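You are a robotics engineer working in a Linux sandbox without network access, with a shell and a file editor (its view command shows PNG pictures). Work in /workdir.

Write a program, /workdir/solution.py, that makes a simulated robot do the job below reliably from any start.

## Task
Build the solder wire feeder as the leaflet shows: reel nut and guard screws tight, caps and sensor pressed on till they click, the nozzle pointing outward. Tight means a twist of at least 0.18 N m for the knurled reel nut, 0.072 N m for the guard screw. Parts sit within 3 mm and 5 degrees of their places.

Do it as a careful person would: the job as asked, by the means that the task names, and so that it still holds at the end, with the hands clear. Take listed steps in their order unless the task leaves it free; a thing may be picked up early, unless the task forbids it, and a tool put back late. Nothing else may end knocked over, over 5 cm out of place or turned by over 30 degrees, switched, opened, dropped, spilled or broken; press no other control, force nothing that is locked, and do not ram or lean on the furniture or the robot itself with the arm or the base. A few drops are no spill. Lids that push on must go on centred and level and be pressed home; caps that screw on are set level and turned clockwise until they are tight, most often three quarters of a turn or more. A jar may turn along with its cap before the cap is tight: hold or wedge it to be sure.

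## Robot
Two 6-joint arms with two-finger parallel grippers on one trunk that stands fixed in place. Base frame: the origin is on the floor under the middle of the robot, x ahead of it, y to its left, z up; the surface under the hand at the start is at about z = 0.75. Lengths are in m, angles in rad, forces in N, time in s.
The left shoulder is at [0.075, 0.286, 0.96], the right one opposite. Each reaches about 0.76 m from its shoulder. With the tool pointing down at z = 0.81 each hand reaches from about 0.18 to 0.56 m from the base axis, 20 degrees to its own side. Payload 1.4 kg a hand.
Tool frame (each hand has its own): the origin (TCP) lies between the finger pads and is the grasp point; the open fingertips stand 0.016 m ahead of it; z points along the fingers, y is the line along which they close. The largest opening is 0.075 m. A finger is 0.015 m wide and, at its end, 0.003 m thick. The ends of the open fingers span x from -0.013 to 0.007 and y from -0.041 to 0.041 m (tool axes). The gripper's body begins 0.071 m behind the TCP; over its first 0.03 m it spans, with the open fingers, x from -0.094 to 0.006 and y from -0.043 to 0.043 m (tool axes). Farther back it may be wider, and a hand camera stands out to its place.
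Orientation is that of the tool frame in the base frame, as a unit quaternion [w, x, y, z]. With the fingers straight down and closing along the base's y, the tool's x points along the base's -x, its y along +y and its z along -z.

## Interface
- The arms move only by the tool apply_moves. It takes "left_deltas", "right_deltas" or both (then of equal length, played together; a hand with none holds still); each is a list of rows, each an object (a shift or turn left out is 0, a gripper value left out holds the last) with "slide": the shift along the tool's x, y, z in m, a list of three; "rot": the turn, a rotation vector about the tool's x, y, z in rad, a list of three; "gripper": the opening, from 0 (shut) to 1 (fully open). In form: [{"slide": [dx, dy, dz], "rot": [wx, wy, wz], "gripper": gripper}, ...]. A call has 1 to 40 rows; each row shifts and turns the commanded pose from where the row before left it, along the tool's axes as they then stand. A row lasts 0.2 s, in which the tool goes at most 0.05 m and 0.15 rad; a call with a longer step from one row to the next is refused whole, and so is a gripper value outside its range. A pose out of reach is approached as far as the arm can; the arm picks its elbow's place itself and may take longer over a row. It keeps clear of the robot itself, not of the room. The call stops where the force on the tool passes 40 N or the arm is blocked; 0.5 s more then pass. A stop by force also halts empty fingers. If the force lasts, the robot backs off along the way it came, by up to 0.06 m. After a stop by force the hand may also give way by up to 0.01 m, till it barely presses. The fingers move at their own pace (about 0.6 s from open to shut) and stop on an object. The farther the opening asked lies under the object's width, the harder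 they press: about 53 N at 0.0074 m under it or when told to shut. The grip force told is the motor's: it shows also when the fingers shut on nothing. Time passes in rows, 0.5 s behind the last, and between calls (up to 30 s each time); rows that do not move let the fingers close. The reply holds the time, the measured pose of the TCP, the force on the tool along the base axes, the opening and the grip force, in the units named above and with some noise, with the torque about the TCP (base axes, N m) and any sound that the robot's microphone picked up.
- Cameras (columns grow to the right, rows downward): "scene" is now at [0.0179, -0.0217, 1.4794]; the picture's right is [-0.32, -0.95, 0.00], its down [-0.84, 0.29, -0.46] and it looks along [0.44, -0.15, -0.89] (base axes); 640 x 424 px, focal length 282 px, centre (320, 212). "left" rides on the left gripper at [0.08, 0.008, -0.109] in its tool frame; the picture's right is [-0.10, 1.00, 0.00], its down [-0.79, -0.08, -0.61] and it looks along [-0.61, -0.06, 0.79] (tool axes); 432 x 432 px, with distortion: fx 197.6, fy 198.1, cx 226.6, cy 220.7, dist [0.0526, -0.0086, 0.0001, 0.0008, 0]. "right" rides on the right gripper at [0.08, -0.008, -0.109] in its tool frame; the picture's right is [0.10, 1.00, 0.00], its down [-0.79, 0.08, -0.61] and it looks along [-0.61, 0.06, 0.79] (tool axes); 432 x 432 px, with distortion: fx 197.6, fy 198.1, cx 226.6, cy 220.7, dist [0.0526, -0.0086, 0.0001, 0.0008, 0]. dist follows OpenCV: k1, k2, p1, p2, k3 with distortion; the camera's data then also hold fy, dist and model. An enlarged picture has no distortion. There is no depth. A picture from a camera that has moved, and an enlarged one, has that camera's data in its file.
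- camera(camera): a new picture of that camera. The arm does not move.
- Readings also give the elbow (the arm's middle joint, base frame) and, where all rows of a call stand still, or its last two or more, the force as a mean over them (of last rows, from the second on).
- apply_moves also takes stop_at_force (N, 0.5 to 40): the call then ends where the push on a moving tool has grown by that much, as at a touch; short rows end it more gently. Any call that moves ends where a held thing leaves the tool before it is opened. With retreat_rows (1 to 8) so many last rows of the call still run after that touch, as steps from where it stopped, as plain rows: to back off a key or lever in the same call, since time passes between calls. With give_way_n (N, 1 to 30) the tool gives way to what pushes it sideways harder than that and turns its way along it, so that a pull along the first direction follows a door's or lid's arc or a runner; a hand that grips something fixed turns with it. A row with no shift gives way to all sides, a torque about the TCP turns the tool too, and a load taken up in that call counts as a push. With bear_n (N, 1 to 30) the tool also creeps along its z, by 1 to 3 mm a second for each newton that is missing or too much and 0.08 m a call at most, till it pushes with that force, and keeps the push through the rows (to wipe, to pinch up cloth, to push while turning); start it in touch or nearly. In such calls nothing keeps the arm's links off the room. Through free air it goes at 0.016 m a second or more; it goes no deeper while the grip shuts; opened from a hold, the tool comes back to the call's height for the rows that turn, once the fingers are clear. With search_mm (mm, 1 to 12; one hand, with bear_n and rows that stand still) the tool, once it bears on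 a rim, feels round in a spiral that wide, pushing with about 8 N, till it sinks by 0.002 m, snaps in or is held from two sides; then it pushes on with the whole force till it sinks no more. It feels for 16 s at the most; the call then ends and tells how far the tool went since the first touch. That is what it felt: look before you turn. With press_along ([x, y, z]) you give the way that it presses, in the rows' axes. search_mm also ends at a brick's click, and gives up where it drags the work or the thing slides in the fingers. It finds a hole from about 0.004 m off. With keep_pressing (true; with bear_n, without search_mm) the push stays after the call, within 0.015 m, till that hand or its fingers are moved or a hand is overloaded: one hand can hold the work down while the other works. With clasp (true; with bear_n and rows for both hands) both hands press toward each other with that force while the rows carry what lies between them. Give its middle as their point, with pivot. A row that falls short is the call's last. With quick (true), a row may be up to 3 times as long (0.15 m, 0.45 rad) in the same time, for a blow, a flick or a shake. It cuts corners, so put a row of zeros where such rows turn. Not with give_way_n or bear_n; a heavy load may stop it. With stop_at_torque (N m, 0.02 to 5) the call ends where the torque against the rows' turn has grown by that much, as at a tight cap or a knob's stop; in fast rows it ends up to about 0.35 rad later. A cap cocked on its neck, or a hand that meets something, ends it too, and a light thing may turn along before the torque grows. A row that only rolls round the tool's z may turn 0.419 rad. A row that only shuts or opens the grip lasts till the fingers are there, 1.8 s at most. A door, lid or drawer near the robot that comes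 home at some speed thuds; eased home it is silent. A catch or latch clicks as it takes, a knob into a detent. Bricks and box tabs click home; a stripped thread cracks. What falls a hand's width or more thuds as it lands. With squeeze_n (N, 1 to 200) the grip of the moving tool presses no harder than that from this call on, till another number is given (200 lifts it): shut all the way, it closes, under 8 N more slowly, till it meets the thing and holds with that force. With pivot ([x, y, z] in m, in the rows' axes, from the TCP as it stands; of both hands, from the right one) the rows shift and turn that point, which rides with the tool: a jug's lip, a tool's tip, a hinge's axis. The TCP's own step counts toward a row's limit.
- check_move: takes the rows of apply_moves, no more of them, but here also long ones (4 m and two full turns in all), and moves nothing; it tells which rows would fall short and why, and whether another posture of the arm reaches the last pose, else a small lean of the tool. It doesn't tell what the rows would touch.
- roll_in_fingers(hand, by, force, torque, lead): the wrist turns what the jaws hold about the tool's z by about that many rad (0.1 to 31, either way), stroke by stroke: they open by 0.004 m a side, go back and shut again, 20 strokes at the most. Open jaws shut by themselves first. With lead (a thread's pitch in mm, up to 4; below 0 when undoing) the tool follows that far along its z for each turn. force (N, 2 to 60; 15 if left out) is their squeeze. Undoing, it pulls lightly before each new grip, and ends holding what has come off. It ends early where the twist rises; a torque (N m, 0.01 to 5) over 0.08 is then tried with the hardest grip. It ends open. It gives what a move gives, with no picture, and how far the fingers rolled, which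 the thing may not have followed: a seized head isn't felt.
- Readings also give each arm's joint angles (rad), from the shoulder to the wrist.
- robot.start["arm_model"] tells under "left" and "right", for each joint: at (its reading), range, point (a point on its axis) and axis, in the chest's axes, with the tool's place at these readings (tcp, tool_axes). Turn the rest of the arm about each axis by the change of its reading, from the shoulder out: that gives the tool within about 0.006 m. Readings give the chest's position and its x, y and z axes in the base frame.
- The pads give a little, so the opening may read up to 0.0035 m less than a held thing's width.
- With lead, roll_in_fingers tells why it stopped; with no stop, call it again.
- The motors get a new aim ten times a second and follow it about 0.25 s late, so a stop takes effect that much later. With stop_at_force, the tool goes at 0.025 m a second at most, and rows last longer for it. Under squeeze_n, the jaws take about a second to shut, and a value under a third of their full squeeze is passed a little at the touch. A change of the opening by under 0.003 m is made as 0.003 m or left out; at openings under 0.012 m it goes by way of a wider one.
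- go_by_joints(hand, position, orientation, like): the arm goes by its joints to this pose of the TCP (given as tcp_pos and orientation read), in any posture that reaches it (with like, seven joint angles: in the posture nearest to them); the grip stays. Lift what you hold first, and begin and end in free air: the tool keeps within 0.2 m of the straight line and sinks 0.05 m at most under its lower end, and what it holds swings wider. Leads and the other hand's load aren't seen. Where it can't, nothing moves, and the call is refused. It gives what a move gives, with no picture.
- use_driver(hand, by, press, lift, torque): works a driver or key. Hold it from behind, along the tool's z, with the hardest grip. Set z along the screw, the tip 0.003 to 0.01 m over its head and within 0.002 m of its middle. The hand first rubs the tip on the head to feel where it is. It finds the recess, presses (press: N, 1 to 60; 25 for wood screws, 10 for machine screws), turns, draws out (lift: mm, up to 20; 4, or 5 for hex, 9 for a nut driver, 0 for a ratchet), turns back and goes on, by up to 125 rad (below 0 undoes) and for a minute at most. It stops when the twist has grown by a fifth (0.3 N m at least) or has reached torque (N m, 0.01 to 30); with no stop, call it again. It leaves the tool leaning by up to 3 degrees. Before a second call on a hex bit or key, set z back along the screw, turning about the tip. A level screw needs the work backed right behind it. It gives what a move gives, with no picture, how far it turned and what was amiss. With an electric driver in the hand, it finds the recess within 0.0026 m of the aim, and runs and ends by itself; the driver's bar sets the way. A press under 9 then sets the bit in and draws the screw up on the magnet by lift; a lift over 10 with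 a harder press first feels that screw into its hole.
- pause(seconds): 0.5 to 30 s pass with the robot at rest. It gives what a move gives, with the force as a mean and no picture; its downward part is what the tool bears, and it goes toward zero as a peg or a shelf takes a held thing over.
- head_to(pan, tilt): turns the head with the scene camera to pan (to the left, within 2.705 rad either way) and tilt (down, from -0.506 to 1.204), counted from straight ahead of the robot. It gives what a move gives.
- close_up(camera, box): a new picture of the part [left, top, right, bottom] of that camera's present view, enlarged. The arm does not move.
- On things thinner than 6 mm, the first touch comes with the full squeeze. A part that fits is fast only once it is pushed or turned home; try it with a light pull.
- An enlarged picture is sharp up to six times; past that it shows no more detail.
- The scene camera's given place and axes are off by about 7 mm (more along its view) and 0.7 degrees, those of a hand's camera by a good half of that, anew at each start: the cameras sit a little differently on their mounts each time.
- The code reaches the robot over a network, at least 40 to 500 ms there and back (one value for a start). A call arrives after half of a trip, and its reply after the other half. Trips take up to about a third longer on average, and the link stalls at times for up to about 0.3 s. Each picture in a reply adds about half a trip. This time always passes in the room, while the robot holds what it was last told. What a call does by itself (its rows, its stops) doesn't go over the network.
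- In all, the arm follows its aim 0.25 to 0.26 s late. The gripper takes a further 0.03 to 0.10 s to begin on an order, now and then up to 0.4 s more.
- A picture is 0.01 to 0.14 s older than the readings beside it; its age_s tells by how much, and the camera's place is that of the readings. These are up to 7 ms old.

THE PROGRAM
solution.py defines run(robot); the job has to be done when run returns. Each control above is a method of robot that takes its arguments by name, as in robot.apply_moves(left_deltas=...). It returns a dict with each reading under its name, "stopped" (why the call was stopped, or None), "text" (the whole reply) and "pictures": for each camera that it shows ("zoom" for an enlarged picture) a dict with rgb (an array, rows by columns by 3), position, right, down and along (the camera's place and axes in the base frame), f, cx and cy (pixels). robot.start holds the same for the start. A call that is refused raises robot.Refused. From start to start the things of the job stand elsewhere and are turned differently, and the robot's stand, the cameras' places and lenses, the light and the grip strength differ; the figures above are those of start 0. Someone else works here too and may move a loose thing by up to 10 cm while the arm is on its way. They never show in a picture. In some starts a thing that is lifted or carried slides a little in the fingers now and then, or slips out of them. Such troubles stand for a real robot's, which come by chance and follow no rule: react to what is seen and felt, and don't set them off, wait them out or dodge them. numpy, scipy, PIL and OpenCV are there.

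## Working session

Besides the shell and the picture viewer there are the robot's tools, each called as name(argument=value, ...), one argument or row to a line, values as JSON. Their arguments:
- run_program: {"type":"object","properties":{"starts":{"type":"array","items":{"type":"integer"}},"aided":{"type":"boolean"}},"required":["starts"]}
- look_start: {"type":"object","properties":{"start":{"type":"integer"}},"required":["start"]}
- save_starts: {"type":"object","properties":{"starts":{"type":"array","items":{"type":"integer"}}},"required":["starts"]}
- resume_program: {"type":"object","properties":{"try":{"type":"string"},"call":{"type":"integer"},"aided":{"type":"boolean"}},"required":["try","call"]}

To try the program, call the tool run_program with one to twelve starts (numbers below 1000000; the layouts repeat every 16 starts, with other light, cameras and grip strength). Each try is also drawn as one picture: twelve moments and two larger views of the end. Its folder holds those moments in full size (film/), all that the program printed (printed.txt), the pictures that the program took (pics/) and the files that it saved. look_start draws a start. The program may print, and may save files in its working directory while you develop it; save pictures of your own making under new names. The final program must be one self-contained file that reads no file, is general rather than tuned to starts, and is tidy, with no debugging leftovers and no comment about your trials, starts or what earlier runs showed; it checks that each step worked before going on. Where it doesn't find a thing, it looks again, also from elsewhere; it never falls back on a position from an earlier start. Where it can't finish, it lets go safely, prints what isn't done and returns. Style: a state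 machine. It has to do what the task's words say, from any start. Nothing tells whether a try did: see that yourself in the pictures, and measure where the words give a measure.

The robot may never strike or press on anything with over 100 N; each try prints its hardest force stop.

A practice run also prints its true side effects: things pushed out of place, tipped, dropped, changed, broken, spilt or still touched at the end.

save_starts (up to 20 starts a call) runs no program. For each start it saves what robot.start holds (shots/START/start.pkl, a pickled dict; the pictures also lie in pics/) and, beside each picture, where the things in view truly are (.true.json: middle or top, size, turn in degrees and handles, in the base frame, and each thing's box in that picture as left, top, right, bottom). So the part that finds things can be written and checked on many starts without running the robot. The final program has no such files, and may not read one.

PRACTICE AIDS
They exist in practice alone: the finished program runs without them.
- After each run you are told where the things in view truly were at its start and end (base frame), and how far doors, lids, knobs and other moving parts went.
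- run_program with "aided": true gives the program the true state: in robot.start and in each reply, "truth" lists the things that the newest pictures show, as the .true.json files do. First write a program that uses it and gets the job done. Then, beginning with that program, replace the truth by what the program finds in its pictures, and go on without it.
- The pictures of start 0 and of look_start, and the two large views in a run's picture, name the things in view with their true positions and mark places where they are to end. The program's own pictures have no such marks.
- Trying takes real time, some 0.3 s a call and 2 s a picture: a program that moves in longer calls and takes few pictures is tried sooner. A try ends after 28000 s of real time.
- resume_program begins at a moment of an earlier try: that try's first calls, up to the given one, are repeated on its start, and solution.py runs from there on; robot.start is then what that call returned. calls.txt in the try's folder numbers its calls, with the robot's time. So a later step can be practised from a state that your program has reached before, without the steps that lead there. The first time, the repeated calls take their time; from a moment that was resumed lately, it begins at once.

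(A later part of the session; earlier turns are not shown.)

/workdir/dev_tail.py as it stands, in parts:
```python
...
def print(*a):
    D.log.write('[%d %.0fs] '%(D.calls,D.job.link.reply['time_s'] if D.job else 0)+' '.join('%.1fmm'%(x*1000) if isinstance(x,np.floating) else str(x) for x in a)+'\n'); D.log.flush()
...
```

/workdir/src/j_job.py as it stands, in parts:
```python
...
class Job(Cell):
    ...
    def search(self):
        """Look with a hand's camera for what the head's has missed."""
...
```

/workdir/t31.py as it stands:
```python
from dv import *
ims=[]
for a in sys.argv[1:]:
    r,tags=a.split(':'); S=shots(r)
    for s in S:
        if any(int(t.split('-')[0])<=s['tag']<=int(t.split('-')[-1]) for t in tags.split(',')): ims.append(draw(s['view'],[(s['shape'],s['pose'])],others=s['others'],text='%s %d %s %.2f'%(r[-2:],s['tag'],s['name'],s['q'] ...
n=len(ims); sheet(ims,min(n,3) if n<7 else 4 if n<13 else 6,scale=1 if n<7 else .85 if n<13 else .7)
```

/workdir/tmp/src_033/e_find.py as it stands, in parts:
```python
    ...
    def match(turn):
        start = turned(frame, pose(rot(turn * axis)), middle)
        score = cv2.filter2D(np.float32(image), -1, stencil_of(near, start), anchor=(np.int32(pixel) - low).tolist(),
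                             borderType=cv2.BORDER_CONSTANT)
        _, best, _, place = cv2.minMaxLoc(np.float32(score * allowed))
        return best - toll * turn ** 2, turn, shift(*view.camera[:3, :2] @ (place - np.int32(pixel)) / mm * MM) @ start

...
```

View /workdir/tmp/a.png

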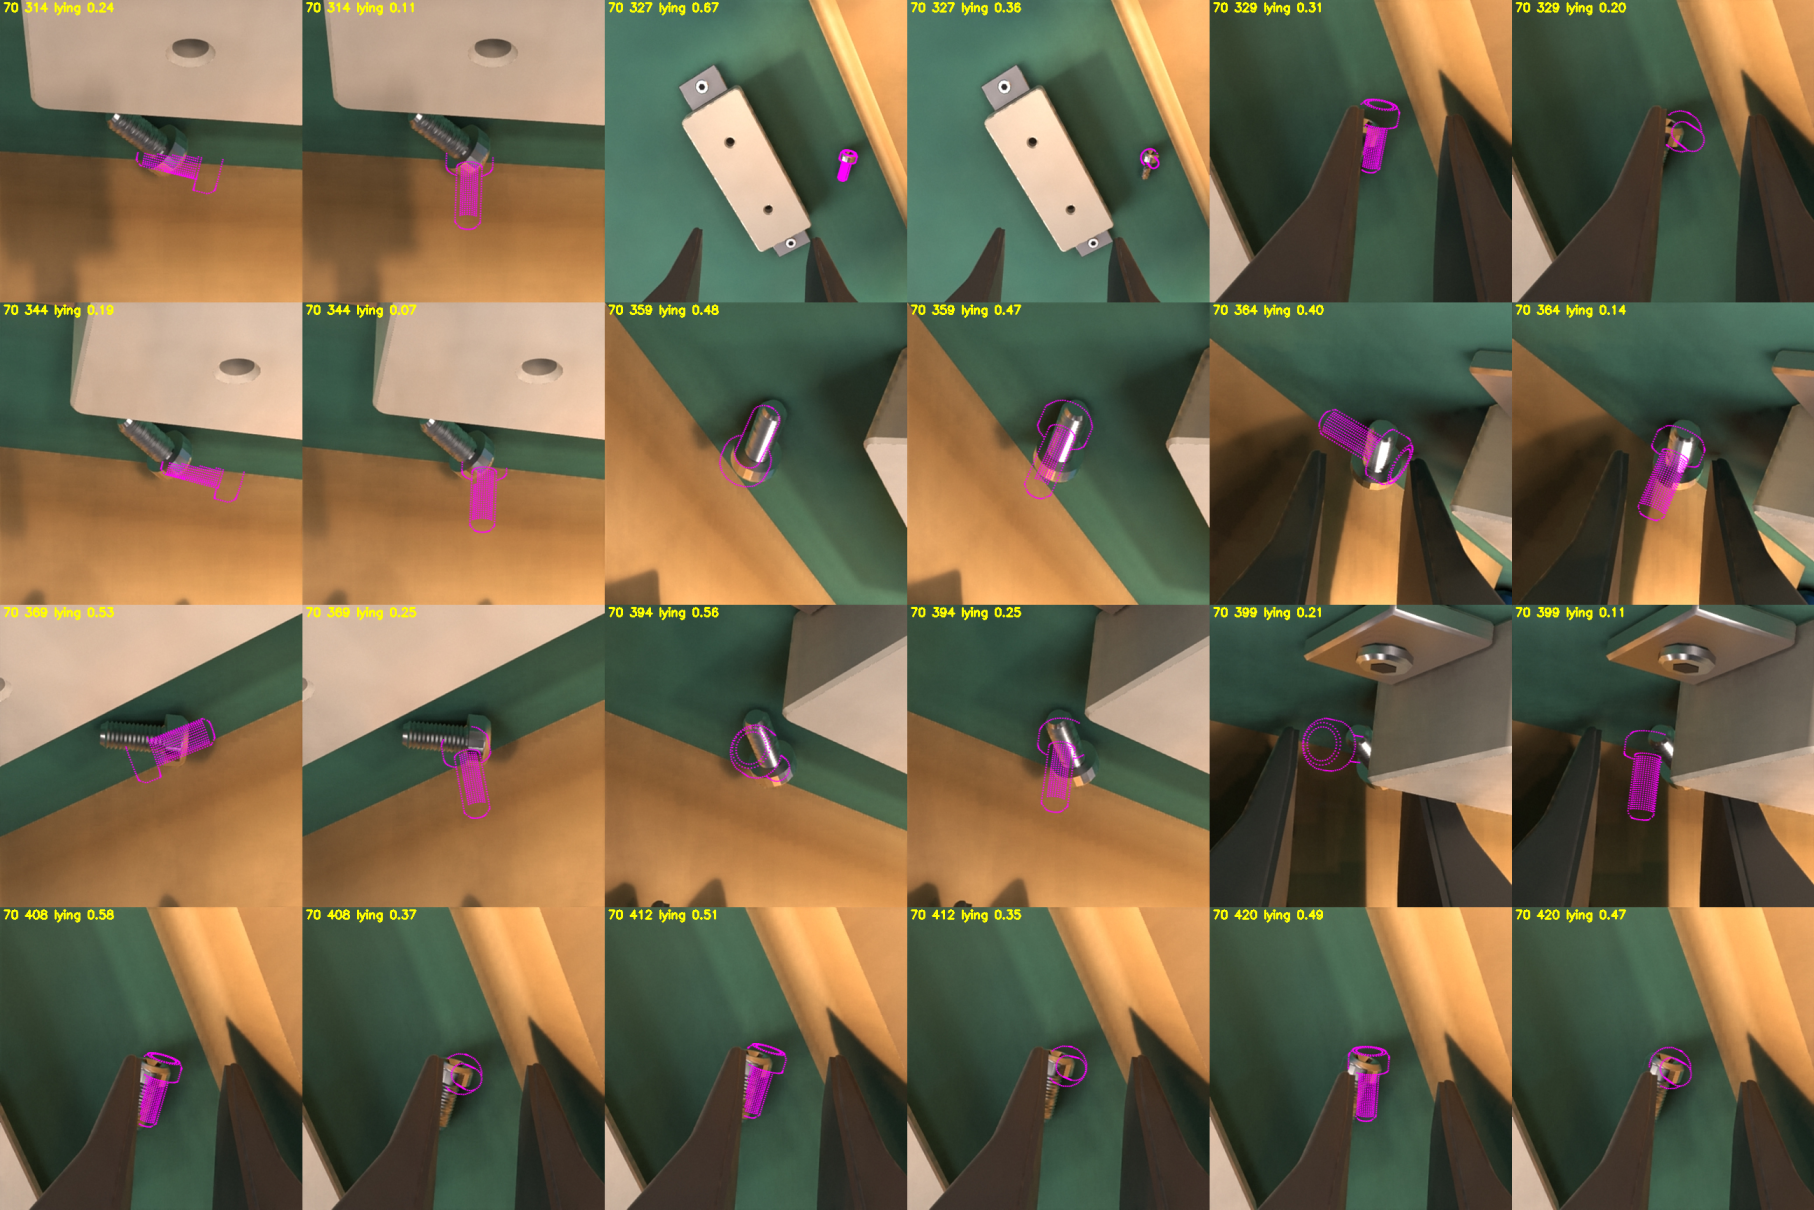

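```bash
cd /workdir; cat src/e_find.py
```

```text
# ---------------------------------------------------------------- finding things

def sweep(view, shape, frame, yaws, span, others=()):
    """The places near a pose where a shape matches at each of some turns about its origin, best first."""
    found = [slide_match(view, shape, turned(frame, rz(yaw), frame[:3, 3]), others, span) for yaw in yaws]
    return [frame for frame, _ in sorted(found, key=lambda match: -match[1])]


def best_fit(view, shape, guesses, leeway, span, others=(), reach=10):
    fits = []
    for guess in guesses:
        start, _ = slide_match(view, shape, guess, others, span)
        rough = Fit([view], shape, start, leeway, others, reach=reach)
        fits.append(Fit([view], shape, rough.pose, leeway, others, expected=start, reach=4))
    return max(fits, key=lambda fit: fit.quality)


SURVEY_LEEWAY = (0.02, 0.02, 0.012, 0.012, 0.012, 0.1)


def find_chassis(coarse, fine, level, shape, others, before=None):
    """The chassis anywhere on the bench; if it was seen before, it is still about the same way round."""
    middle = coarse.on_level(coarse.size / 2, level)
    plates = sweep(coarse, DECK_PLATE, shift(*middle), radians(np.arange(0, 180, 3)), 0.65)[:2]
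    guesses = [plate @ rz(yaw) for plate in plates for yaw in (0, pi)]
    if before is not None:
        guesses = [before] + [guess for guess in guesses if gap(guess, before)[1] < pi / 2]
    return best_fit(fine, shape, guesses, SURVEY_LEEWAY, 0.01, others)


def find_tool_stand(coarse, fine, level):
    yellow = blobs((coarse.tints[..., 1] > 0.9) & (coarse.tints[..., 0] > -0.4), 100)
    if not yellow:
        return None
    driver = coarse.on_level(yellow[0].mean(0), level + 0.17) - 0.17 * UP
    guesses = sweep(coarse, TOOL_STAND, shift(*driver), radians(np.arange(0, 360, 5)), 0.04)[:2]
    return best_fit(fine, TOOL_STAND, guesses, SURVEY_LEEWAY, 0.01)


def bench_outline(view, level):
    """The corners of the convex part of the bench top that this view shows."""
    patches = blobs(grown(grown(view.green, -3), 3), 0.03 * view.green.size)
    return view.on_level(cv2.convexHull(np.vstack(patches))[:, 0], level)


def colour_of(view, inside):
    """The tints of the pixels inside that aren't bench, against those of the bench around them."""
    own, around = inside & ~view.green, view.green & ~inside
    if own.sum() < 6 or around.sum() < 6:
        return None
    return np.median(view.tints[own], axis=0) - np.median(view.tints[around], axis=0)


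def likeness(view, kind, fit, others, leniency):
    """How well a part lying on the bench in the fitted pose explains the picture, from 0 to 1."""
    part, mm = [(kind.shape, fit.pose)], view.scale(fit.pose[:3, 3]) * MM
    inside, known = view.mask(part, -0.4 * mm), view.mask(others, 1.5 * mm)
    ring = view.mask(part, 3.5 * mm) & ~view.mask(part, 1.5 * mm) & ~known
    if (inside & ~known).sum() > 0.25 * inside.sum():
        inside &= ~known
    colour = colour_of(view, inside)
    if colour is None or not ring.any():
        return 0.0
    filled = min(1.0, (~view.green[inside]).mean() / 0.65)
    shown = min(1.0, fit.length / (view.outline(kind.shape, fit.pose)[3].sum() + 1) / 0.5)
    return fit.quality * filled * shown * view.green[ring].mean() / (1 + (kind.mismatch(colour) / leniency) ** 4)


def best_cover(view, image, stencil_of, frame, span, axis, turns, toll=0.0):
    """A screw, shifted across the line of sight and turned about an axis, where its stencil covers most of an image."""
    middle = apply(frame, SCREW.shape.middle)
    mm, pixel = view.scale(middle) * MM, view.pixel(middle)
    low = np.int32(pixel - 14 * mm)
    near = View(dict(rgb=np.zeros((int(28 * mm),) * 2), f=view.f, cx=0.5, cy=0.5), view.camera)
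    near.centre = view.centre - low
    column, row = np.meshgrid(*map(np.arange, view.size))
    allowed = np.hypot(column - pixel[0], row - pixel[1]) < span / MM * mm + 1

    def match(turn):
        start = turned(frame, pose(rot(turn * axis)), middle)
        score = cv2.filter2D(np.float32(image), -1, stencil_of(near, start), anchor=(np.int32(pixel) - low).tolist(),
                             borderType=cv2.BORDER_CONSTANT)
        _, best, _, place = cv2.minMaxLoc(np.float32(score * allowed))
        return best - toll * turn ** 2, turn, shift(*view.camera[:3, :2] @ (place - np.int32(pixel)) / mm * MM) @ start

    best = max(map(match, radians(turns)), key=lambda one: one[0])
    for step in radians((7, 3.5, 1.7)):
        best = max(best, match(best[1] - step), match(best[1] + step), key=lambda one: one[0])
    return best[0], best[2]


def fit_screw(view, frame, span, others):
    """A screw's sides mirror the bench, so its grey core is matched instead of its edges: its likeness and pose."""
    mm = view.scale(frame[:3, 3]) * MM

    def stencil_of(near, place):
        core, whole = near.mask([(SCREW_CORE, place)]), near.mask([(SCREW.shape, place)])
        return (core + 0.3 * (whole & ~core) - 1.2 * (grown(whole, 3 * mm) & ~grown(whole, 0.6 * mm))) / core.sum()

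    grey = cv2.GaussianBlur((1 - view.greenness) * ~view.mask(others, mm), (0, 0), 0.3 * mm)
    return best_cover(view, grey, stencil_of, frame, span, UP, np.arange(0, 360, 15) if abs(frame[2, 2]) < 0.9 else [0])


def fit_profile(view, expected, jaws, tool):
    """The pose of a held screw that is seen against the bench along the closing line, or None."""
    fingers = best_fit(view, jaws, [tool], (0.006,) * 3 + (0.03,) * 3, 0.018, reach=8)
    view.camera = tool @ PROFILE_SHIFT @ inv(fingers.pose) @ view.camera
    mm = view.scale(tool[:3, 3]) * MM
    beside = ~view.mask([(jaws, tool @ PROFILE_SHIFT)], 0.6 * mm)
    _, frame = best_cover(view, (0.65 - view.greenness) * beside, lambda near, place: near.mask([(SCREW.shape, place)]) / mm ** 2,
                          expected, 0.008, tool[:3, 1], np.arange(-45, 46, 9), 3)
    inside, around = (view.mask([(SCREW.shape, frame)], grow * mm) & beside for grow in (0, 4))
    shown, stray = (inside & ~view.green).sum() / mm ** 2, (around & ~inside & ~view.green).sum() / mm ** 2
    print("   profile %.2f" % fingers.quality, shown, stray, delta(frame, expected, np.zeros(3), tool[:3, :3]))
    return frame if fingers.quality > 0.55 and shown > 6 + 2 * stray else None


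def fit_lying(view, kind, frame, span, others, leniency=3):
    """A part near that pose on the bench, at whatever turn: its likeness, with that leniency on colour, and pose."""
    middle, level = apply(frame, kind.shape.middle), apply(frame, kind.shape.cloud)[:, 2].min()
    half = (kind.shape.radius + span + 0.008) * view.scale(middle)
    view = view.cut(view.pixel(middle) - half, view.pixel(middle) + half)
    if kind is SCREW:
        score, place = fit_screw(view, frame, span, others)
        return score, standing(view, kind.shape, place, level)
    matches = [slide_match(view, kind.shape, turned(frame, rz(yaw), middle), others, span) for yaw in kind.yaws(frame)]
    likeliest = [match for match, _ in sorted(matches, key=lambda one: -one[1])[:3]]
    leeway = (0.01, 0.01, 0.003, 0.008, 0.008, 1e-4 if kind.folds == ROUND and upright(frame) else 0.2)
    reach, fits = np.clip(1.5 * MM * view.scale(middle), 3, 10), []
    for guess in [standing(view, kind.shape, match, level) for match in likeliest] + [likeliest[0], matches[0][0]]:
        start, _ = slide_match(view, kind.shape, guess, others, 0.002)
        expected = standing(view, kind.shape, start, level)
        rough = Fit([view], kind.shape, start, leeway, others, expected, reach=reach)
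        fits.append(Fit([view], kind.shape, rough.pose, leeway, others, expected, reach=4))
    fit = max(fits, key=lambda one: one.merit)
    return likeness(view, kind, fit, others, leniency), fit.pose


def fit_held(view, kind, expected, tool, others):
    """A part between the fingers: near where it is expected, or wherever it has slid or swung to."""
    def refined(start, slide, swing):
        skew = 0.06 if kind is SCREW else 0.008
        leeway = (slide, 0.0005, slide, skew, swing, 0.05 if kind.folds == 6 else skew)
        rough = Fit([view], kind.shape, start, leeway, others, axes=tool[:3, :3], reach=14)
        fit = Fit([view], kind.shape, rough.pose, leeway, others, start, tool[:3, :3], reach=4)
        return fit.quality + slide_match(view, kind.shape, fit.pose, others, 0.0)[1], fit

    pads, across = apply(tool, (0, 0, 0.01)), tool[:3, 1]
    askew = np.cross(across, expected[:3, 2])
    swung = [turned(expected, pose(rot(swing * across + skew * askew)), pads)
             for skew in radians((0, 7, -7)[:3 if kind is SCREW else 1]) for swing in radians(np.arange(-40, 41, 8))]
    matches = [slide_match(view, kind.shape, frame, others, 0.008, across) for frame in swung]
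    plain = [refined(frame, 0.002, 0.02) for frame in (expected, matches[5][0])]
    slid = [refined(frame, 0.004, 0.1) for frame, _ in sorted(matches, key=lambda one: -one[1])[:3]]
    toll = 1.0 if kind is SCREW else 0.5
    slid = [(worth - 0.08 - toll * abs(rotvec(fit.pose @ inv(expected)) @ across), fit) for worth, fit in slid]
    _, fit = max(plain + slid, key=lambda one: one[0])
    fit.pose = expected @ kind.nearest_turn(inv(expected) @ fit.pose, np.eye(4))
    return fit


def fit_in_place(view, step, frame, others):
    """The part of a step near that pose: too high or too low, or, if it is the guard, rocked on its posts."""
    shape, fits = step.kind.shape, []
    starts = [shift(z=rise * MM) @ frame for rise in range(-6 if step.pitch else 0, 11, 2)]
    leeway = (0.0007, 0.0007, 0.004, 0.02, 0.02, 0.03)
    if step is GUARD_PLATE:
        starts += [frame @ turned(np.eye(4), ry(side * angle), (side * 4 * MM, 0, 2.5 * MM))
                   for side, angle in product((1, -1), radians(np.arange(4, 33, 4)))]
        leeway = (0.0007, 0.0007, 0.001, 0.02, 0.05, 0.03)
    for start in sorted(starts, key=lambda start: -slide_match(view, shape, start, others, 0.0015)[1])[:3]:
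        rough = Fit([view], shape, start, leeway, others, axes=frame[:3, :3], reach=12)
        fits.append(Fit([view], shape, rough.pose, leeway, others, start, frame[:3, :3], reach=4))
    return max(fits, key=lambda fit: fit.quality)


def grounded(shape, frame, level):
    """That pose, raised or lowered till the shape stands on that level."""
    return shift(z=level - apply(frame, shape.cloud)[:, 2].min()) @ frame


def standing(view, shape, frame, level):
    """That pose, slid along the line of sight till the shape stands on that level."""
    ray = apply(frame, shape.middle) - view.eye
    return shift(*ray * (level - apply(frame, shape.cloud)[:, 2].min()) / min(ray[2], -0.01)) @ frame


def tempered(view, shape, fitted, expected, doubt):
    """A fitted pose, slid along the line of sight toward an expected one: a small thing's size tells its distance badly."""
    ray, miss = apply(fitted, shape.middle) - view.eye, apply(expected, shape.middle) - apply(fitted, shape.middle)
    blur, way = norm(ray) * 0.1 * MM / shape.radius, unit(ray)
    doubt += 0.6 * norm(np.cross(miss, way))
    return shift(*way * (miss @ way) * blur ** 2 / (blur ** 2 + doubt ** 2)) @ fitted


def within_reach(point):
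    return min(norm(point[:2] - shoulder(side)[:2]) for side in (1, -1)) < 0.72 and abs(point[1]) < 0.68


def find_parts(view, kinds, bench, others):
    """The parts of these kinds on the bench outline, as (likeness, kind, pose), and the mask of what is left."""
    level, found, others, tried = bench[0, 2], [], list(others), set()
    mm = view.scale(view.on_level(view.size / 2, level)) * MM
    for _ in range(2):
        left = view.cover([bench], -1.5 * mm) & ~view.green & ~view.mask(others, 2 * mm)
        for patch in blobs(left, 12 * mm ** 2):
            if patch.tobytes() in tried or np.ptp(patch, axis=0).max() > 150 * mm or not within_reach(
                    view.on_level(patch.mean(0), level)):
                continue
            tried.add(patch.tobytes())
            best = max(readings_of(view, kinds, patch, level, others), key=lambda one: one[0], default=(0,))
            if best[0] > 0.4:
                found.append(best)
                others.append((best[1].shape, best[2], 0.0))
    return sorted(found, key=lambda one: -one[0]), left & ~view.mask(others, 2 * mm)


def readings_of(view, kinds, patch, level, others):
    """What a patch in the picture may be."""
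    low, high = patch.min(0), patch.max(0)
    near = view.cut(low - 25, high + 25)
    inside = cv2.fillPoly(np.zeros(near.green.shape, np.uint8), [np.int32(patch + near.centre - view.centre)], 1)
    colour = colour_of(near, inside > 0)
    for kind in kinds:
        if colour is None or kind.mismatch(colour) > 4:
            continue
        for rank, rest in enumerate(kind.rests):
            height = apply(rest, kind.shape.middle)[2]
            frame = shift(*view.on_level((low + high) / 2, level + height) - apply(rest, kind.shape.middle)) @ rest
            size = cv2.contourArea(cv2.convexHull(np.float32(view.pixel(apply(frame, kind.shape.cloud)))))
            if 0.2 < inside.sum() / size < 2.5:
                span = abs(norm(high - low) / 2 / view.scale(frame[:3, 3]) - kind.shape.radius) + 0.005
                score, place = fit_lying(view, kind, frame, span, others)
                yield score - 0.08 * (rank > 0), kind, place
                if score > 0.7:
                    break
```

```bash
cd /workdir; cat src/c_view.py; cat src/b_shape.py
```

```text
# ---------------------------------------------------------------- pictures

def disc(radius):
    return cv2.getStructuringElement(cv2.MORPH_ELLIPSE, (2 * radius + 1,) * 2)


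def grown(mask, pixels):
    change = cv2.dilate if pixels > 0 else cv2.erode
    return change(np.uint8(mask), disc(abs(round(pixels)))) > 0


def blobs(mask, least):
    """The outlines of the patches of at least that many pixels, largest first."""
    outlines = cv2.findContours(np.uint8(mask), cv2.RETR_LIST, cv2.CHAIN_APPROX_NONE)[0]
    outer = [line[:, 0] for line in outlines if -cv2.contourArea(line, True) >= least]
    return sorted(outer, key=cv2.contourArea, reverse=True)


class View:
    """An undistorted picture and the pose of its camera."""

    def __init__(self, picture, camera):
        self.rgb, self.camera = np.float32(picture["rgb"]), camera
        self.f, self.centre = picture["f"], np.array([picture["cx"], picture["cy"]]) - 0.5
        self.size = np.array(self.rgb.shape[1::-1])

    @property
    def eye(self):
        return self.camera[:3, 3]

    def pixel(self, points):
        seen = apply(inv(self.camera), points)
        return seen[..., :2] / seen[..., 2:].clip(1e-3) * self.f + self.centre

    def ray(self, pixels):
        flat = (np.asarray(pixels, float) - self.centre) / self.f
        return np.concatenate([flat, np.ones_like(flat[..., :1])], -1) @ self.camera[:3, :3].T

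    def on_level(self, pixels, z):
        ray = self.ray(pixels)
        return self.eye + ray * (z - self.eye[2]) / ray[..., 2:].clip(None, -1e-3)

    def holds(self, pixels, border=0):
        return ((pixels > border) & (pixels < self.size - 1 - border)).all(-1)

    def scale(self, point):
        """Pixels to the metre at that point."""
        return self.f / max(apply(inv(self.camera), point)[2], 0.02)

    def cover(self, clouds, grow=0):
        """The pixels covered by the convex hull of each cloud of points."""
        out = np.zeros(self.rgb.shape[:2], np.uint8)
        for cloud in clouds:
            cloud = cloud[apply(inv(self.camera), cloud)[:, 2] > 0.01]
            if len(cloud) > 2:
                cv2.fillConvexPoly(out, cv2.convexHull(np.int32(self.pixel(cloud).clip(-2e4, 2e4) * 8)), 1, shift=3)
        return grown(out, grow)

    def mask(self, things, grow=0):
        return self.cover([apply(frame, solid) for shape, frame, *_ in things for solid in shape.corners], grow)

    @cached_property
    def tone(self):
        return cv2.GaussianBlur(np.sqrt(self.rgb + 6) * 16, (0, 0), 0.9)

    @cached_property
    def directions(self):
        """Per pixel, the doubled angle of the edge there, as a vector no longer than 1."""
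        gx, gy = (cv2.Sobel(self.tone, cv2.CV_32F, *d) / 8 for d in ((1, 0), (0, 1)))
        xx, yy, xy = (gx * gx).sum(2), (gy * gy).sum(2), (gx * gy).sum(2)
        return np.dstack([xx - yy, 2 * xy]) / (xx + yy + 25)[..., None]

    @cached_property
    def tints(self):
        """Per pixel, the logs of green over red, of green over blue and of the brightness."""
        red, green, blue = cv2.split(np.log(cv2.GaussianBlur(self.rgb, (0, 0), 1.0) + 8))
        return np.dstack([green - red, green - blue, (red + green + blue) / 3])

    @cached_property
    def greenness(self):
        """Per pixel, about 1 on the bare green bench top and about 0 on anything else."""
        over_red, over_blue = self.tints[..., 0], self.tints[..., 1]
        likely = (over_blue > -0.08) & (over_blue < 0.5)
        sample = over_red[likely & (over_red > 0.25)]
        return likely * (over_red / (np.median(sample) if sample.size else 0.45)).clip(0, 1)

    @cached_property
    def green(self):
        return self.greenness > 0.6

    def from_above(self, low, high, level, step):
        """This picture as a camera at the same place would take it looking straight down on a patch of a level."""
        x, y = np.meshgrid(np.arange(low[0], high[0], step), np.arange(high[1], low[1], -step))
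        source = self.rgb if step * self.scale((x.mean(), y.mean(), level)) < 2 else cv2.blur(self.rgb, (3, 3))
        rgb = cv2.remap(source, np.float32(self.pixel(np.dstack([x, y, 0 * x + level]))), None, cv2.INTER_LINEAR)
        lens = dict(f=(self.eye[2] - level) / step, cx=(self.eye[0] - low[0]) / step + 0.5,
                    cy=(high[1] - self.eye[1]) / step + 0.5)
        return View(dict(lens, rgb=rgb), shift(*self.eye) @ rx(pi))

    def cut(self, low, high):
        """The part of this view between two corners, in pixels."""
        low, high = np.int32(low).clip(0, self.size - 2), np.int32(high).clip(2, self.size)
        part = copy(self)
        for name in ("rgb", "tone", "directions", "tints", "greenness", "green"):
            setattr(part, name, getattr(self, name)[low[1]:high[1], low[0]:high[0]])
        part.centre, part.size = self.centre - low, high - low
        return part

    def outline(self, shape, frame, others=(), most=700):
        """Visible edge points of a shape: in its own frame, in pixels, with their normals and lengths."""
        index = shape.edges(apply(inv(frame), self.eye))
        points = apply(frame, shape.point[index])
        keep = self.holds(self.pixel(points), 3)
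        for other, where, margin in others:
            back = inv(where)
            keep[keep] = ~other.hides(apply(back, self.eye), apply(back, points[keep]), margin)
        index, points = index[keep], points[keep]
        step = len(index) // most + 1
        index, points = index[::step], points[::step]
        pixels = self.pixel(points)
        way = self.pixel(points + shape.tangent[index] @ frame[:3, :3].T * 1e-4) - pixels
        length = norm(way, axis=1) * 1e4 * shape.length[index] * step
        return shape.point[index], pixels, unit(way)[:, ::-1] * (1, -1), length

    def nearest_edges(self, pixels, normals, reach):
        """Offset along each normal to the likeliest edge, and that edge's strength from 0 to 1."""
        half = int(2.5 * reach) + 3
        steps = np.arange(-half, half + 1)
        line = pixels[:, None] + steps[:, None] * normals[:, None]
        profile = 0
        for aside in (-1.2, 0, 1.2):
            at = np.float32(line + aside * (normals[:, None, ::-1] * (1, -1)))
            profile += cv2.remap(self.tone, at, None, cv2.INTER_LINEAR, borderMode=cv2.BORDER_REPLICATE) / 3
        slope = norm(profile[:, 2:] - profile[:, :-2], axis=2) / 2
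        before, middle, after = slope[:, :-2], slope[:, 1:-1], slope[:, 2:]
        strength = middle ** 2 / (middle ** 2 + 25) * (middle >= before) * (middle > after)
        offset = steps[2:-2] + (before - after) / (2 * (before - 2 * middle + after)).clip(None, -1e-6)
        offset = np.where(strength > 0, offset, steps[2:-2])
        best = (strength * middle ** 0.5 * np.exp(-0.5 * (offset / reach) ** 2)).argmax(1)
        rows = np.arange(len(pixels))
        return offset[rows, best], strength[rows, best]


def slide_match(view, shape, frame, others, span, pinched=None):
    """Shift a shape across the line of sight, by up to span, to where its edges fit best; hardly at all along pinched."""
    _, pixels, normals, length = view.outline(shape, frame, others)
    if len(pixels) < 8:
        return frame, 0.0
    middle = apply(frame, shape.middle)
    scale = view.scale(middle)
    radius = int(min(span * scale, 260)) + 2
    low = pixels.min(0).astype(int) - 1
    high = np.minimum(pixels.max(0).astype(int) + 3, view.size)
    stencil = np.zeros((high[1] - low[1], high[0] - low[0], 2), np.float32)
    doubled = np.c_[normals[:, 0] ** 2 - normals[:, 1] ** 2, 2 * normals[:, 0] * normals[:, 1]]
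    column, row = np.int32(pixels - low + 0.5).T
    np.add.at(stencil, (row, column), doubled * length[:, None] / length.sum())
    flow = cv2.warpAffine(view.directions, np.c_[np.eye(2), radius - low], (high - low + 2 * radius).tolist(),
                          flags=cv2.INTER_NEAREST)
    score = cv2.matchTemplate(flow, stencil, cv2.TM_CCORR)
    steps = np.arange(-radius, radius + 1)
    score = cv2.GaussianBlur(score, (0, 0), 1.2) * (1 - 0.25 * (steps ** 2 + steps[:, None] ** 2) / radius ** 2)
    if pinched is not None:
        right, down = pinched @ view.camera[:3, :2] / scale
        score *= abs(right * steps + down * steps[:, None]) < 0.7 * MM
    _, best, _, place = cv2.minMaxLoc(score)
    move = view.camera[:3, :2] @ (np.array(place) - radius) / scale
    return shift(*move) @ frame, best


class Fit:
    """A shape's pose, fitted to the edges in one or more views.

    leeway is the doubt about the expected pose: along and about the given axes."""

    def __init__(self, views, shape, start, leeway, others=(), expected=None, axes=np.eye(3), reach=7.0):
        expected = start if expected is None else expected
        prior = np.diag(1 / np.square(leeway))
        self.pose, self.quality, self.length = start, 0.0, 0.0
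        self.doubt = inv(prior)
        grain = np.clip(0.2 * MM * views[0].scale(apply(start, shape.middle)), 1, 1.6)
        for width in np.r_[np.geomspace(reach, 1.6 * grain, 6), np.array([1.4, 1.2, 1.2]) * grain]:
            middle = apply(self.pose, shape.middle)
            slopes, offsets, strengths, lengths = [], [], [], []
            for view in views:
                points, pixels, normals, length = view.outline(shape, self.pose, others)
                if len(points) < 4:
                    continue
                offset, strength = view.nearest_edges(pixels, normals, width)
                points = apply(self.pose, points)
                depth = apply(inv(view.camera), points)[:, 2:]
                pull = np.c_[normals * view.f, -((pixels - view.centre) * normals).sum(1)] / depth
                pull = pull @ view.camera[:3, :3].T
                slopes.append(np.c_[pull @ axes, np.cross(points - middle, pull) @ axes])
                offsets.append(offset)
                strengths.append(strength)
                lengths.append(length)
            if not slopes:
                return
            slope, offset, strength, length = map(np.concatenate, (slopes, offsets, strengths, lengths))
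            drift = np.r_[(middle - apply(expected, shape.middle)) @ axes,
                          rotvec(self.pose[:3, :3] @ expected[:3, :3].T) @ axes]
            step = np.zeros(6)
            for _ in range(4):
                miss = (offset - slope @ step) / (0.6 * width)
                weight = strength * length / 12 / (1 + miss ** 2) ** 2 / (0.5 * width) ** 2
                normal = slope.T @ (slope * weight[:, None]) + prior
                step = np.linalg.solve(normal, slope.T @ (weight * offset) - prior @ drift)
            self.pose = pose(rot(axes @ step[3:]), middle + axes @ step[:3]) @ shift(*-middle) @ self.pose
        self.doubt = inv(normal)
        self.length = length.sum()
        matched = abs(offset - slope @ step) < 1.5 * grain
        self.quality = (length * np.minimum(2 * strength, 1) * matched).sum() / self.length

    @property
    def merit(self):
        return self.quality * np.sqrt(self.length)



# ---------------------------------------------------------------- shapes

def circle(diameter, z, at=(0, 0), sides=36):
    a = np.arange(sides) * 2 * pi / sides
    return np.c_[at[0] + diameter / 2 * cos(a), at[1] + diameter / 2 * sin(a), z + 0 * a]


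def rectangle(length, width, z, at=(0, 0), corner=0.0):
    points = []
    for k, (sx, sy) in enumerate(((1, 1), (-1, 1), (-1, -1), (1, -1))):
        for a in (k + np.linspace(0, 1, 4 if corner > 1.5 else 2 if corner else 1)) * pi / 2:
            points.append((at[0] + sx * (length / 2 - corner) + corner * cos(a),
                           at[1] + sy * (width / 2 - corner) + corner * sin(a), z))
    return np.array(points)


def cylinder(diameter, low, high, at=(0, 0), bevel=0.0, sides=36):
    rings = [(diameter - 2 * bevel, low), (diameter, low + bevel),
             (diameter, high - bevel), (diameter - 2 * bevel, high)]
    return np.vstack([circle(d, z, at, sides) for d, z in rings])


def block(length, width, low, high, at=(0, 0), bevel=0.0, corner=0.0):
    rings = [(bevel, low), (0, low + bevel), (0, high - bevel), (bevel, high)]
    return np.vstack([rectangle(length - 2 * b, width - 2 * b, z, at, max(corner - b, 0))
                      for b, z in rings])


class Shape:
    """Convex solids and anticlockwise lines on their faces, given in mm, kept as points along edges.

    The first few solids may be bevelled boxes, whose edges show faintly between two faces as well.
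    Ridges are level rings round the last solid that show from the side."""

    SAMPLES = "point", "tangent", "face", "other_face", "owner", "length", "inner"

    def __init__(self, solids, marks=(), hidden=(), spacing=1.0, boxes=0, ridges=()):
        self.planes, self.corners, samples = [], [], []
        for owner, points in enumerate(list(solids) + list(hidden)):
            hull = ConvexHull(np.unique(np.round(points, 4), axis=0) * MM)
            self.planes.append(np.unique(np.round(hull.equations, 6), axis=0))
            self.corners.append(hull.points[hull.vertices])
            if owner >= len(solids):
                continue
            for face, others in enumerate(hull.neighbors):
                for k, other in enumerate(others):
                    one, two = hull.equations[[face, other], :3]
                    if other > face and one @ two < 0.9999:
                        ends = hull.points[np.delete(hull.simplices[face], k)]
                        for inner in (False, True)[:1 + (owner < boxes)]:
                            samples += self.along(*ends, one, two, owner, spacing, inner)
        for line in marks:
            following = np.roll(line, -1, axis=0)
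            face = unit(np.cross(line, following).sum(0))
            for a, b in zip(line * MM, following * MM):
                samples += self.along(a, b, face, face, -1, spacing, True)
        for line in ridges:
            for a, b in zip(line * MM, np.roll(line, -1, axis=0) * MM):
                outward = unit(np.cross(b - a, UP))
                samples += self.along(a, b, unit(outward + UP), unit(outward - UP), len(solids) - 1, spacing, True)
        (self.point, self.tangent, self.face, self.other_face,
         self.owner, self.length, self.inner) = map(np.array, zip(*samples))
        self.cloud = np.vstack(self.corners)
        self.low, self.high = self.cloud.min(0), self.cloud.max(0)
        self.radius = norm(self.high - self.low) / 2
        self.middle = (self.low + self.high) / 2

    @staticmethod
    def along(a, b, face, other_face, owner, spacing, inner):
        count = max(1, round(norm(b - a) / (spacing * MM)))
        length = norm(b - a) / count * (0.2 if inner and owner >= 0 else 1)
        return [(a + (b - a) * (k + 0.5) / count, unit(b - a), face, other_face, owner, length, inner)
                for k in range(count)]

    def keep(self, chosen):
        for name in self.SAMPLES:
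            setattr(self, name, getattr(self, name)[chosen])

    def carrying(self, things):
        """This shape joined with others that are placed in its frame."""
        whole = copy(self)
        for shape, place in things:
            ways = [way @ place[:3, :3].T for way in (shape.tangent, shape.face, shape.other_face)]
            owner = np.where(shape.owner < 0, -1, shape.owner + len(whole.planes))
            for name, added in zip(self.SAMPLES, (apply(place, shape.point), *ways, owner, shape.length, shape.inner)):
                setattr(whole, name, np.concatenate([getattr(whole, name), added]))
            whole.planes = whole.planes + [planes @ inv(place) for planes in shape.planes]
            whole.corners = whole.corners + [apply(place, solid) for solid in shape.corners]
        return whole

    def hides(self, eye, points, margin=0.0, owner=None):
        """Which points lie behind this shape as seen from the eye, all in the shape's frame."""
        hidden = np.zeros(len(points), bool)
        ray = eye - points
        if not (norm(np.cross(unit(ray), self.middle - points), axis=1) < self.radius + 2 * margin).any():
            return hidden
        for k, planes in enumerate(self.planes):
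            start = points @ planes[:, :3].T + planes[:, 3] - margin
            rate = ray @ planes[:, :3].T
            cross = -start / np.where(abs(rate) < 1e-12, 1e-12, rate)
            enter = np.where(rate < 0, cross, 0).max(1).clip(0.004)
            leave = np.where(rate >= 0, cross, 1).min(1)
            hidden |= (enter < leave) & (True if owner is None else owner != k)
        return hidden

    def edges(self, eye):
        """Indices of the points on outlines and marks that the eye sees."""
        ray = unit(eye - self.point)
        one, two = (ray * self.face).sum(1), (ray * self.other_face).sum(1)
        index = np.flatnonzero(np.where(self.inner, np.minimum(one, two) > 0.15, one * two < 0))
        return index[~self.hides(eye, self.point[index], owner=self.owner[index])]

    def juts_into(self, points):
        """Whether any solid but the first comes within 0.8 mm of one of these points."""
        return any(((points @ p[:, :3].T + p[:, 3]).max(1) < 0.8 * MM).any() for p in self.planes[1:])
```

```bash
cd /workdir; python lg.py 036_start72 115 150 | cut -c1-170; echo ...; python lg.py 036_start72 190 236 | cut -c1-170 | grep -v chassis;  echo ...; python lg.py 036_start72 330 366 | cut -c1-170
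```

```text
115 seated 0.88 [0.6 0.3 -1.1] [-0.1 0.4 0]
115 truth-seat [0.2 -0.6 -0.6] tilt 0 yaw -2
115 PICK roller cap [612.1 -169.3 749.8] cost 2.4 right tilt 40>40 mount
117 lying roller cap 0.98 [-0.3 2.2 -4.6] [-0.2 0.1 0]
121 touch -2.1mm 0.8mm [-6.4 -1.6 7.1]
126 SHOW 
126 HOVER 
129 held roller cap 1.00 w11.9 [-2.3 0.1 1.7] [0 0 0]
130 chassis right 0.84 2432 [-0.8 0.8 0.6] [0 0 0.1]
130 truth-est [0.2 0.2 0.4] tool [-0.2 0.2 -0.4] tilt 0 est 0 yaw 6
130 INSERT 
133 at [0.1 -0.1 0.7] [0 -0.2 0.2] [2.3 2.3 3]
134 at [1.1 -1.8 -2.8] [-1 -1.4 -0.2] [-4.5 -0.1 16.2]
135 WITHDRAW 
136 SHOW 
136 HOVER 
138 held roller cap 0.99 w11.9 [-1 0.1 1.6] [0 0.1 0]
139 chassis right 0.83 2326 [0.2 -0.1 1.5] [0 0.1 -0.1]
139 truth-est [-0.2 0.5 0.4] tool [0.1 0.1 -0.6] tilt 1 est 1 yaw 5
139 INSERT 
143 settle 4 True [-0.1 0 -1.7] [-0.2 -0.2 0]
144 at [-0.3 0.1 2.8] [0 -0.2 -0.1] [-2.8 -2.1 1.9]
145 at [0 -0.6 -4.6] [-0.7 -1.2 -0.3] [-4.9 0 15.6]
146 WITHDRAW 
147 SHOW 
147 HOVER 
149 held roller cap 1.00 w11.9 [-0.7 0.1 1.1] [0 0 -0]
150 chassis right 0.83 2366 [-1.4 1.6 1] [-0.1 0 0.1]
150 truth-est [-0.9 1.3 1] tool [0.6 -0.1 -1.8] tilt 1 est 1 yaw 5
150 INSERT 

...
190 WITHDRAW 
191 SHOW 
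191 HOVER 
195 held roller cap 1.00 w11.9 [-0.1 0 0.1] [0 -0.1 0]
196 truth-est [-1.6 1.8 0.4] tool [1.5 -0.5 -1.9] tilt 0 est 0 yaw 5
196 INSERT 
200 settle 4 True [1 2.1 1.2] [0.5 -0.2 0.1]
201 at [1.9 0.1 3.3] [0.1 -0.4 -0.2] [0.7 0.4 4.3]
202 at [5.6 -1.6 -4.6] [-0.6 -2.1 -0.7] [-6.2 -4.3 11.6]
203 WITHDRAW 
204 SET_ASIDE 
204 STAGE 
208 held roller cap 1.00 w11.9 [1 -0.1 -1.4] [0 0 0]
210 put [3.7 4.2 -0.6] [1.2 -0.8 0] [-1.6 -2.2 6.6]
213 PICK roller cap [340 20 746.4] cost 0.6 left tilt 20>20 mount
216 lying roller cap 0.99 [5.8 3.1 -1.5] [0.1 0.1 0]
219 touch 0.8mm 1.1mm [-2.3 2.4 6.7]
225 SHOW 
225 HOVER 
227 held roller cap 0.94 w11.9 [-0.8 -0.1 0.7] [0.1 0.1 0]
228 truth-est [0 0.8 0.9] tool [0.4 0 -1.1] tilt 1 est 0 yaw 5
228 INSERT 
231 at [0.2 -0.1 2.1] [-0.2 -0.1 -0.2] [-0.8 0.2 1.5]
232 apply_moves {'bear_n': 23} -> heard: snap
232 at [-0.3 -0.1 -4.8] [-0.3 -0.2 -0.2] [-1.8 1.9 21.5]
233 RELEASE 
236 CHECK 

...
330 seated 0.69 [-0.5 0.2 0.3] [-0.2 -0.3 0.2]
330 truth-seat [0 -0.4 0] tilt 0 yaw 0
330 PICK nozzle [482.4 205.9 749] cost 1.9 left tilt 28>28 mount
332 lying nozzle 0.68 [1.3 3.4 -4] [0.1 0.2 -0.1]
338 SHOW 
338 HOVER 
340 held nozzle 0.88 w12.8 [-0.8 0.1 -0.4] [0 -12.2 0.1]
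341 chassis left 0.91 2496 [0.5 0.4 -0.8] [0.1 0.2 0]
341 REPLAN 
341 SET_ASIDE 
341 STAGE 
343 held nozzle 0.87 w12.8 [0.2 0 -0.2] [0 -0.6 0]
345 put [-0.8 -0.3 -1.4] [0 0.3 -0.3] [-2.2 0.2 6.5]
348 PICK nozzle [470 148.5 746.3] cost 1.9 left tilt 28>28 mount
350 lying nozzle 0.69 [-3.9 -1.6 -2.2] [-0.4 0.1 -0.4]
355 SHOW 
355 HOVER 
357 held nozzle 0.88 w12.8 [-1.3 0.3 0.9] [-0.2 -12 0.5]
358 chassis left 0.91 2482 [-0.5 -1.2 -1] [0.1 0.1 -0.2]
358 REPLAN 
358 SET_ASIDE 
358 STAGE 
360 held nozzle 0.86 w12.8 [0 0 0] [0 -0.5 0]
362 put [0.4 -0.1 -1.4] [0 -0.3 -0.3] [-2.9 0.2 4.5]
365 PICK nozzle [473.9 149.2 746.3] cost 1.9 left tilt 28>28 mount
```

```bash
cd /workdir; export OMP_NUM_THREADS=1; python t31.py 036_start72:332,340,343,350,357,435-445; python lg.py 036_start72 433 462 | cut -c1-170; cat > t56.py <<'E'
import glob,re
for f in sorted(glob.glob('runs/0[23][3-9]_*/log.txt')):
    kind=None; cur=None
    for l in open(f):
        m=re.match(r'\[(\d+) \d+s\] (.*)',l)
        if not m: continue
        r=m.group(2); w=r.split()
        if w[0]=='PICK': kind=w[1] if w[1]=='sensor' else w[2]; tilt=re.search(r'>(-?\d+)',r).group(1)
        if w[0]=='INSERT' and kind in('cap','sensor'): cur='%s %s t%s'%(f[5:16],kind,tilt)
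        elif cur and w[0]=='at': v=[[float(x) for x in g.split()] for g in re.findall(r'\[(.*?)\]',r)]; cur+=' | h%.1f F%.0f lat%.1f'%(v[0][2]+.18*max(v[2][2],0),v[2][2],(v[0][0]**2+v[0][1]**2)**.5)
        elif cur and 'snap' in r: cur+=' SNAP'
        elif cur and w[0] in('WITHDRAW','RELEASE','REPLAN'): print(cur); cur=None
E
python t56.py | sort -k2,2 -s
```

```text
433 PICK nozzle [473.9 149.2 746.4] cost 1.9 left tilt 28>28 mount
435 lying nozzle 0.62 [-1.6 -2.7 -2.7] [-0.3 -0.2 5.5]
435 lying nozzle 0.00 [-13.3 0.5 0] [0 -0.1 23.2]
435 lying nozzle 0.13 [-2.5 -0.4 -4] [-0.1 0.2 119.7]
435 lying nozzle 0.54 [-6.7 -4.8 5.1] [0 0 112.7]
435 lying nozzle 0.48 [3.3 -1.6 5.3] [-0.1 0 110.9]
435 lying nozzle 0.32 [11.1 1.8 -3.3] [0.1 0.1 -86.1]
435 lying nozzle 0.51 [-1.3 -2.7 -2.3] [0.3 0.2 -67.1]
440 cpu 11s
440 SHOW 
440 HOVER 
442 held nozzle 0.79 w12.8 [0.1 0.3 -0.2] [-0.4 -2.9 -0.7]
443 chassis left 0.91 2510 [0 -0.3 -0.6] [0 0.1 -0.1]
443 truth-est [0.2 1 1.3] tool [0.3 0.2 -1.6] tilt 2 est 3 yaw -1
443 INSERT 
446 at [-0.7 0.1 5] [-0.1 -0.1 0.1] [1.8 -1.1 7.8]
446 WITHDRAW 
447 SHOW 
447 HOVER 
449 held nozzle 0.78 w12.8 [0.4 -0.1 -0.2] [0.2 -1.7 -0.4]
450 chassis left 0.91 2437 [0.2 -0.4 0.6] [0 0 -0.1]
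450 REPLAN 
450 HOVER 
452 held nozzle 0.80 w12.8 [0.1 0 -0.1] [0 -0.9 0]
453 chassis left 0.92 2533 [-0.4 -0.4 -0.8] [0.1 0.1 -0.2]
453 truth-est [0.5 1 0.8] tool [0.6 0.5 -1.1] tilt 6 est 1 yaw -1
453 INSERT 
457 at [1.1 -1 1.7] [-0.4 -0.4 0.1] [1.6 -0.9 2.4]
457 at [1.1 -1 1.7] [-0.4 -0.4 0.1] [1.6 -0.9 2.4]
457 RELEASE 
460 CHECK 
461 chassis left 0.91 2352 [0.3 0.8 0.5] [-0.1 0 0]
462 seated 0.80 [0.1 1.3 -0.6] [0.2 0 -0.5]
462 truth-seat [0.5 -0.6 0] tilt 0 yaw 0
462 PICK guard [505.9 -192.9 748.7] cost 1.5 right tilt 28>28 mount

023_start49 cap t28 | h1.2 F2 lat0.4 SNAP | h0.9 F17 lat0.6
023_start49 cap t44 | h1.6 F2 lat1.4 SNAP | h-0.7 F17 lat2.5
023_start50 cap t0 | h2.3 F5 lat0.5 SNAP | h2.4 F18 lat1.6
023_start50 cap t-20 | h3.4 F6 lat0.6 SNAP | h1.8 F16 lat0.9
023_start58 cap t0 | h2.8 F2 lat1.0 SNAP | h0.6 F17 lat1.9
023_start58 cap t-20 | h2.5 F4 lat0.6 SNAP | h0.9 F18 lat1.1
023_start60 cap t10 | h2.8 F9 lat0.6 SNAP | h2.7 F17 lat0.7
023_start60 cap t0 | h3.8 F8 lat1.3 SNAP | h3.7 F19 lat1.7
033_start64 cap t0 | h2.1 F1 lat0.7 SNAP | h0.5 F18 lat1.6
033_start64 cap t0 | h0.8 F0 lat0.8 SNAP | h0.3 F18 lat0.5
033_start67 cap t10 | h-0.0 F2 lat0.6 SNAP | h-1.5 F17 lat0.8
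033_start67 cap t10 | h1.7 F4 lat1.8 SNAP | h1.3 F17 lat2.2
033_start68 cap t10 | h0.8 F1 lat1.1 SNAP | h-0.2 F18 lat0.5
033_start68 cap t10 | h2.0 F6 lat0.7 SNAP | h1.5 F17 lat0.9
033_start69 cap t0 | h2.2 F4 lat0.8 SNAP | h0.6 F16 lat1.0
033_start69 cap t0 | h0.8 F2 lat0.4 SNAP | h-1.6 F18 lat0.6
036_start70 cap t20 | h0.6 F3 lat1.0 SNAP | h-0.1 F19 lat0.2
036_start70 cap t10 | h1.1 F1 lat0.7 SNAP | h-0.1 F17 lat1.2
036_start71 cap t10 | h2.3 F1 lat1.0 SNAP | h-0.3 F18 lat0.5
036_start71 cap t20 | h0.8 F1 lat0.4 SNAP | h0.3 F19 lat0.4
036_start72 cap t35 | h1.6 F1 lat1.5 SNAP | h0.0 F16 lat2.1
036_start72 cap t40 | h1.2 F3 lat0.1 | h0.1 F16 lat2.1
036_start72 cap t40 | h3.1 F2 lat0.3 | h-1.8 F16 lat0.6
036_start72 cap t40 | h4.4 F4 lat0.5 | h-1.7 F17 lat4.7
036_start72 cap t40 | h2.3 F1 lat0.3 | h-2.6 F17 lat2.1
036_start72 cap t40 | h0.1 F0 lat2.9 | h-2.8 F18 lat3.2
036_start72 cap t40 | h1.5 F1 lat0.9 | h-2.3 F17 lat1.6
036_start72 cap t40 | h4.1 F4 lat1.9 | h-2.5 F12 lat5.8
036_start72 cap t20 | h2.4 F2 lat0.2 SNAP | h-0.9 F22 lat0.3
036_start80 cap t10 | h0.8 F5 lat0.5 SNAP | h0.8 F19 lat0.9
036_start80 cap t0 | h0.7 F1 lat0.1 SNAP | h0.8 F19 lat0.5
023_start49 sensor t0 | h6.3 F9 lat0.5 SNAP | h1.5 F18 lat0.8
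023_start50 sensor t0 | h3.1 F1 lat0.1 SNAP | h1.2 F20 lat0.7
023_start58 sensor t0 | h0.8 F0 lat0.6 SNAP | h0.1 F18 lat2.0
023_start60 sensor t0 | h0.5 F3 lat0.1 SNAP | h0.5 F18 lat1.2
033_start64 sensor t0 | h1.7 F5 lat0.7 SNAP | h1.8 F17 lat1.2
033_start67 sensor t0 | h1.6 F3 lat0.5 SNAP | h1.0 F17 lat1.8
033_start68 sensor t0 | h6.1 F7 lat1.1 SNAP | h0.5 F10 lat1.2
033_start69 sensor t0 | h1.1 F1 lat0.4 | h1.4 F19 lat1.6
033_start69 sensor t0 | h1.8 F3 lat0.8 SNAP | h1.5 F20 lat1.1
036_start70 sensor t20 | h1.6 F2 lat0.0 SNAP | h-0.3 F16 lat0.8
036_start71 sensor t20 | h6.4 F10 lat0.3 | h5.4 F17 lat0.8
036_start71 sensor t20 | h5.9 F9 lat0.3 | h5.4 F19 lat1.1
036_start71 sensor t20 | h1.4 F4 lat0.6 SNAP | h-0.2 F18 lat0.3
036_start72 sensor t20 | h1.9 F5 lat1.0 | h1.7 F18 lat1.4
036_start72 sensor t20 | h5.8 F8 lat0.6 | h5.8 F18 lat1.3
036_start72 sensor t20 | h1.2 F2 lat0.3 SNAP | h-0.5 F17 lat0.3
036_start80 sensor t0 | h1.6 F4 lat0.5 SNAP | h1.8 F18 lat0.7
```

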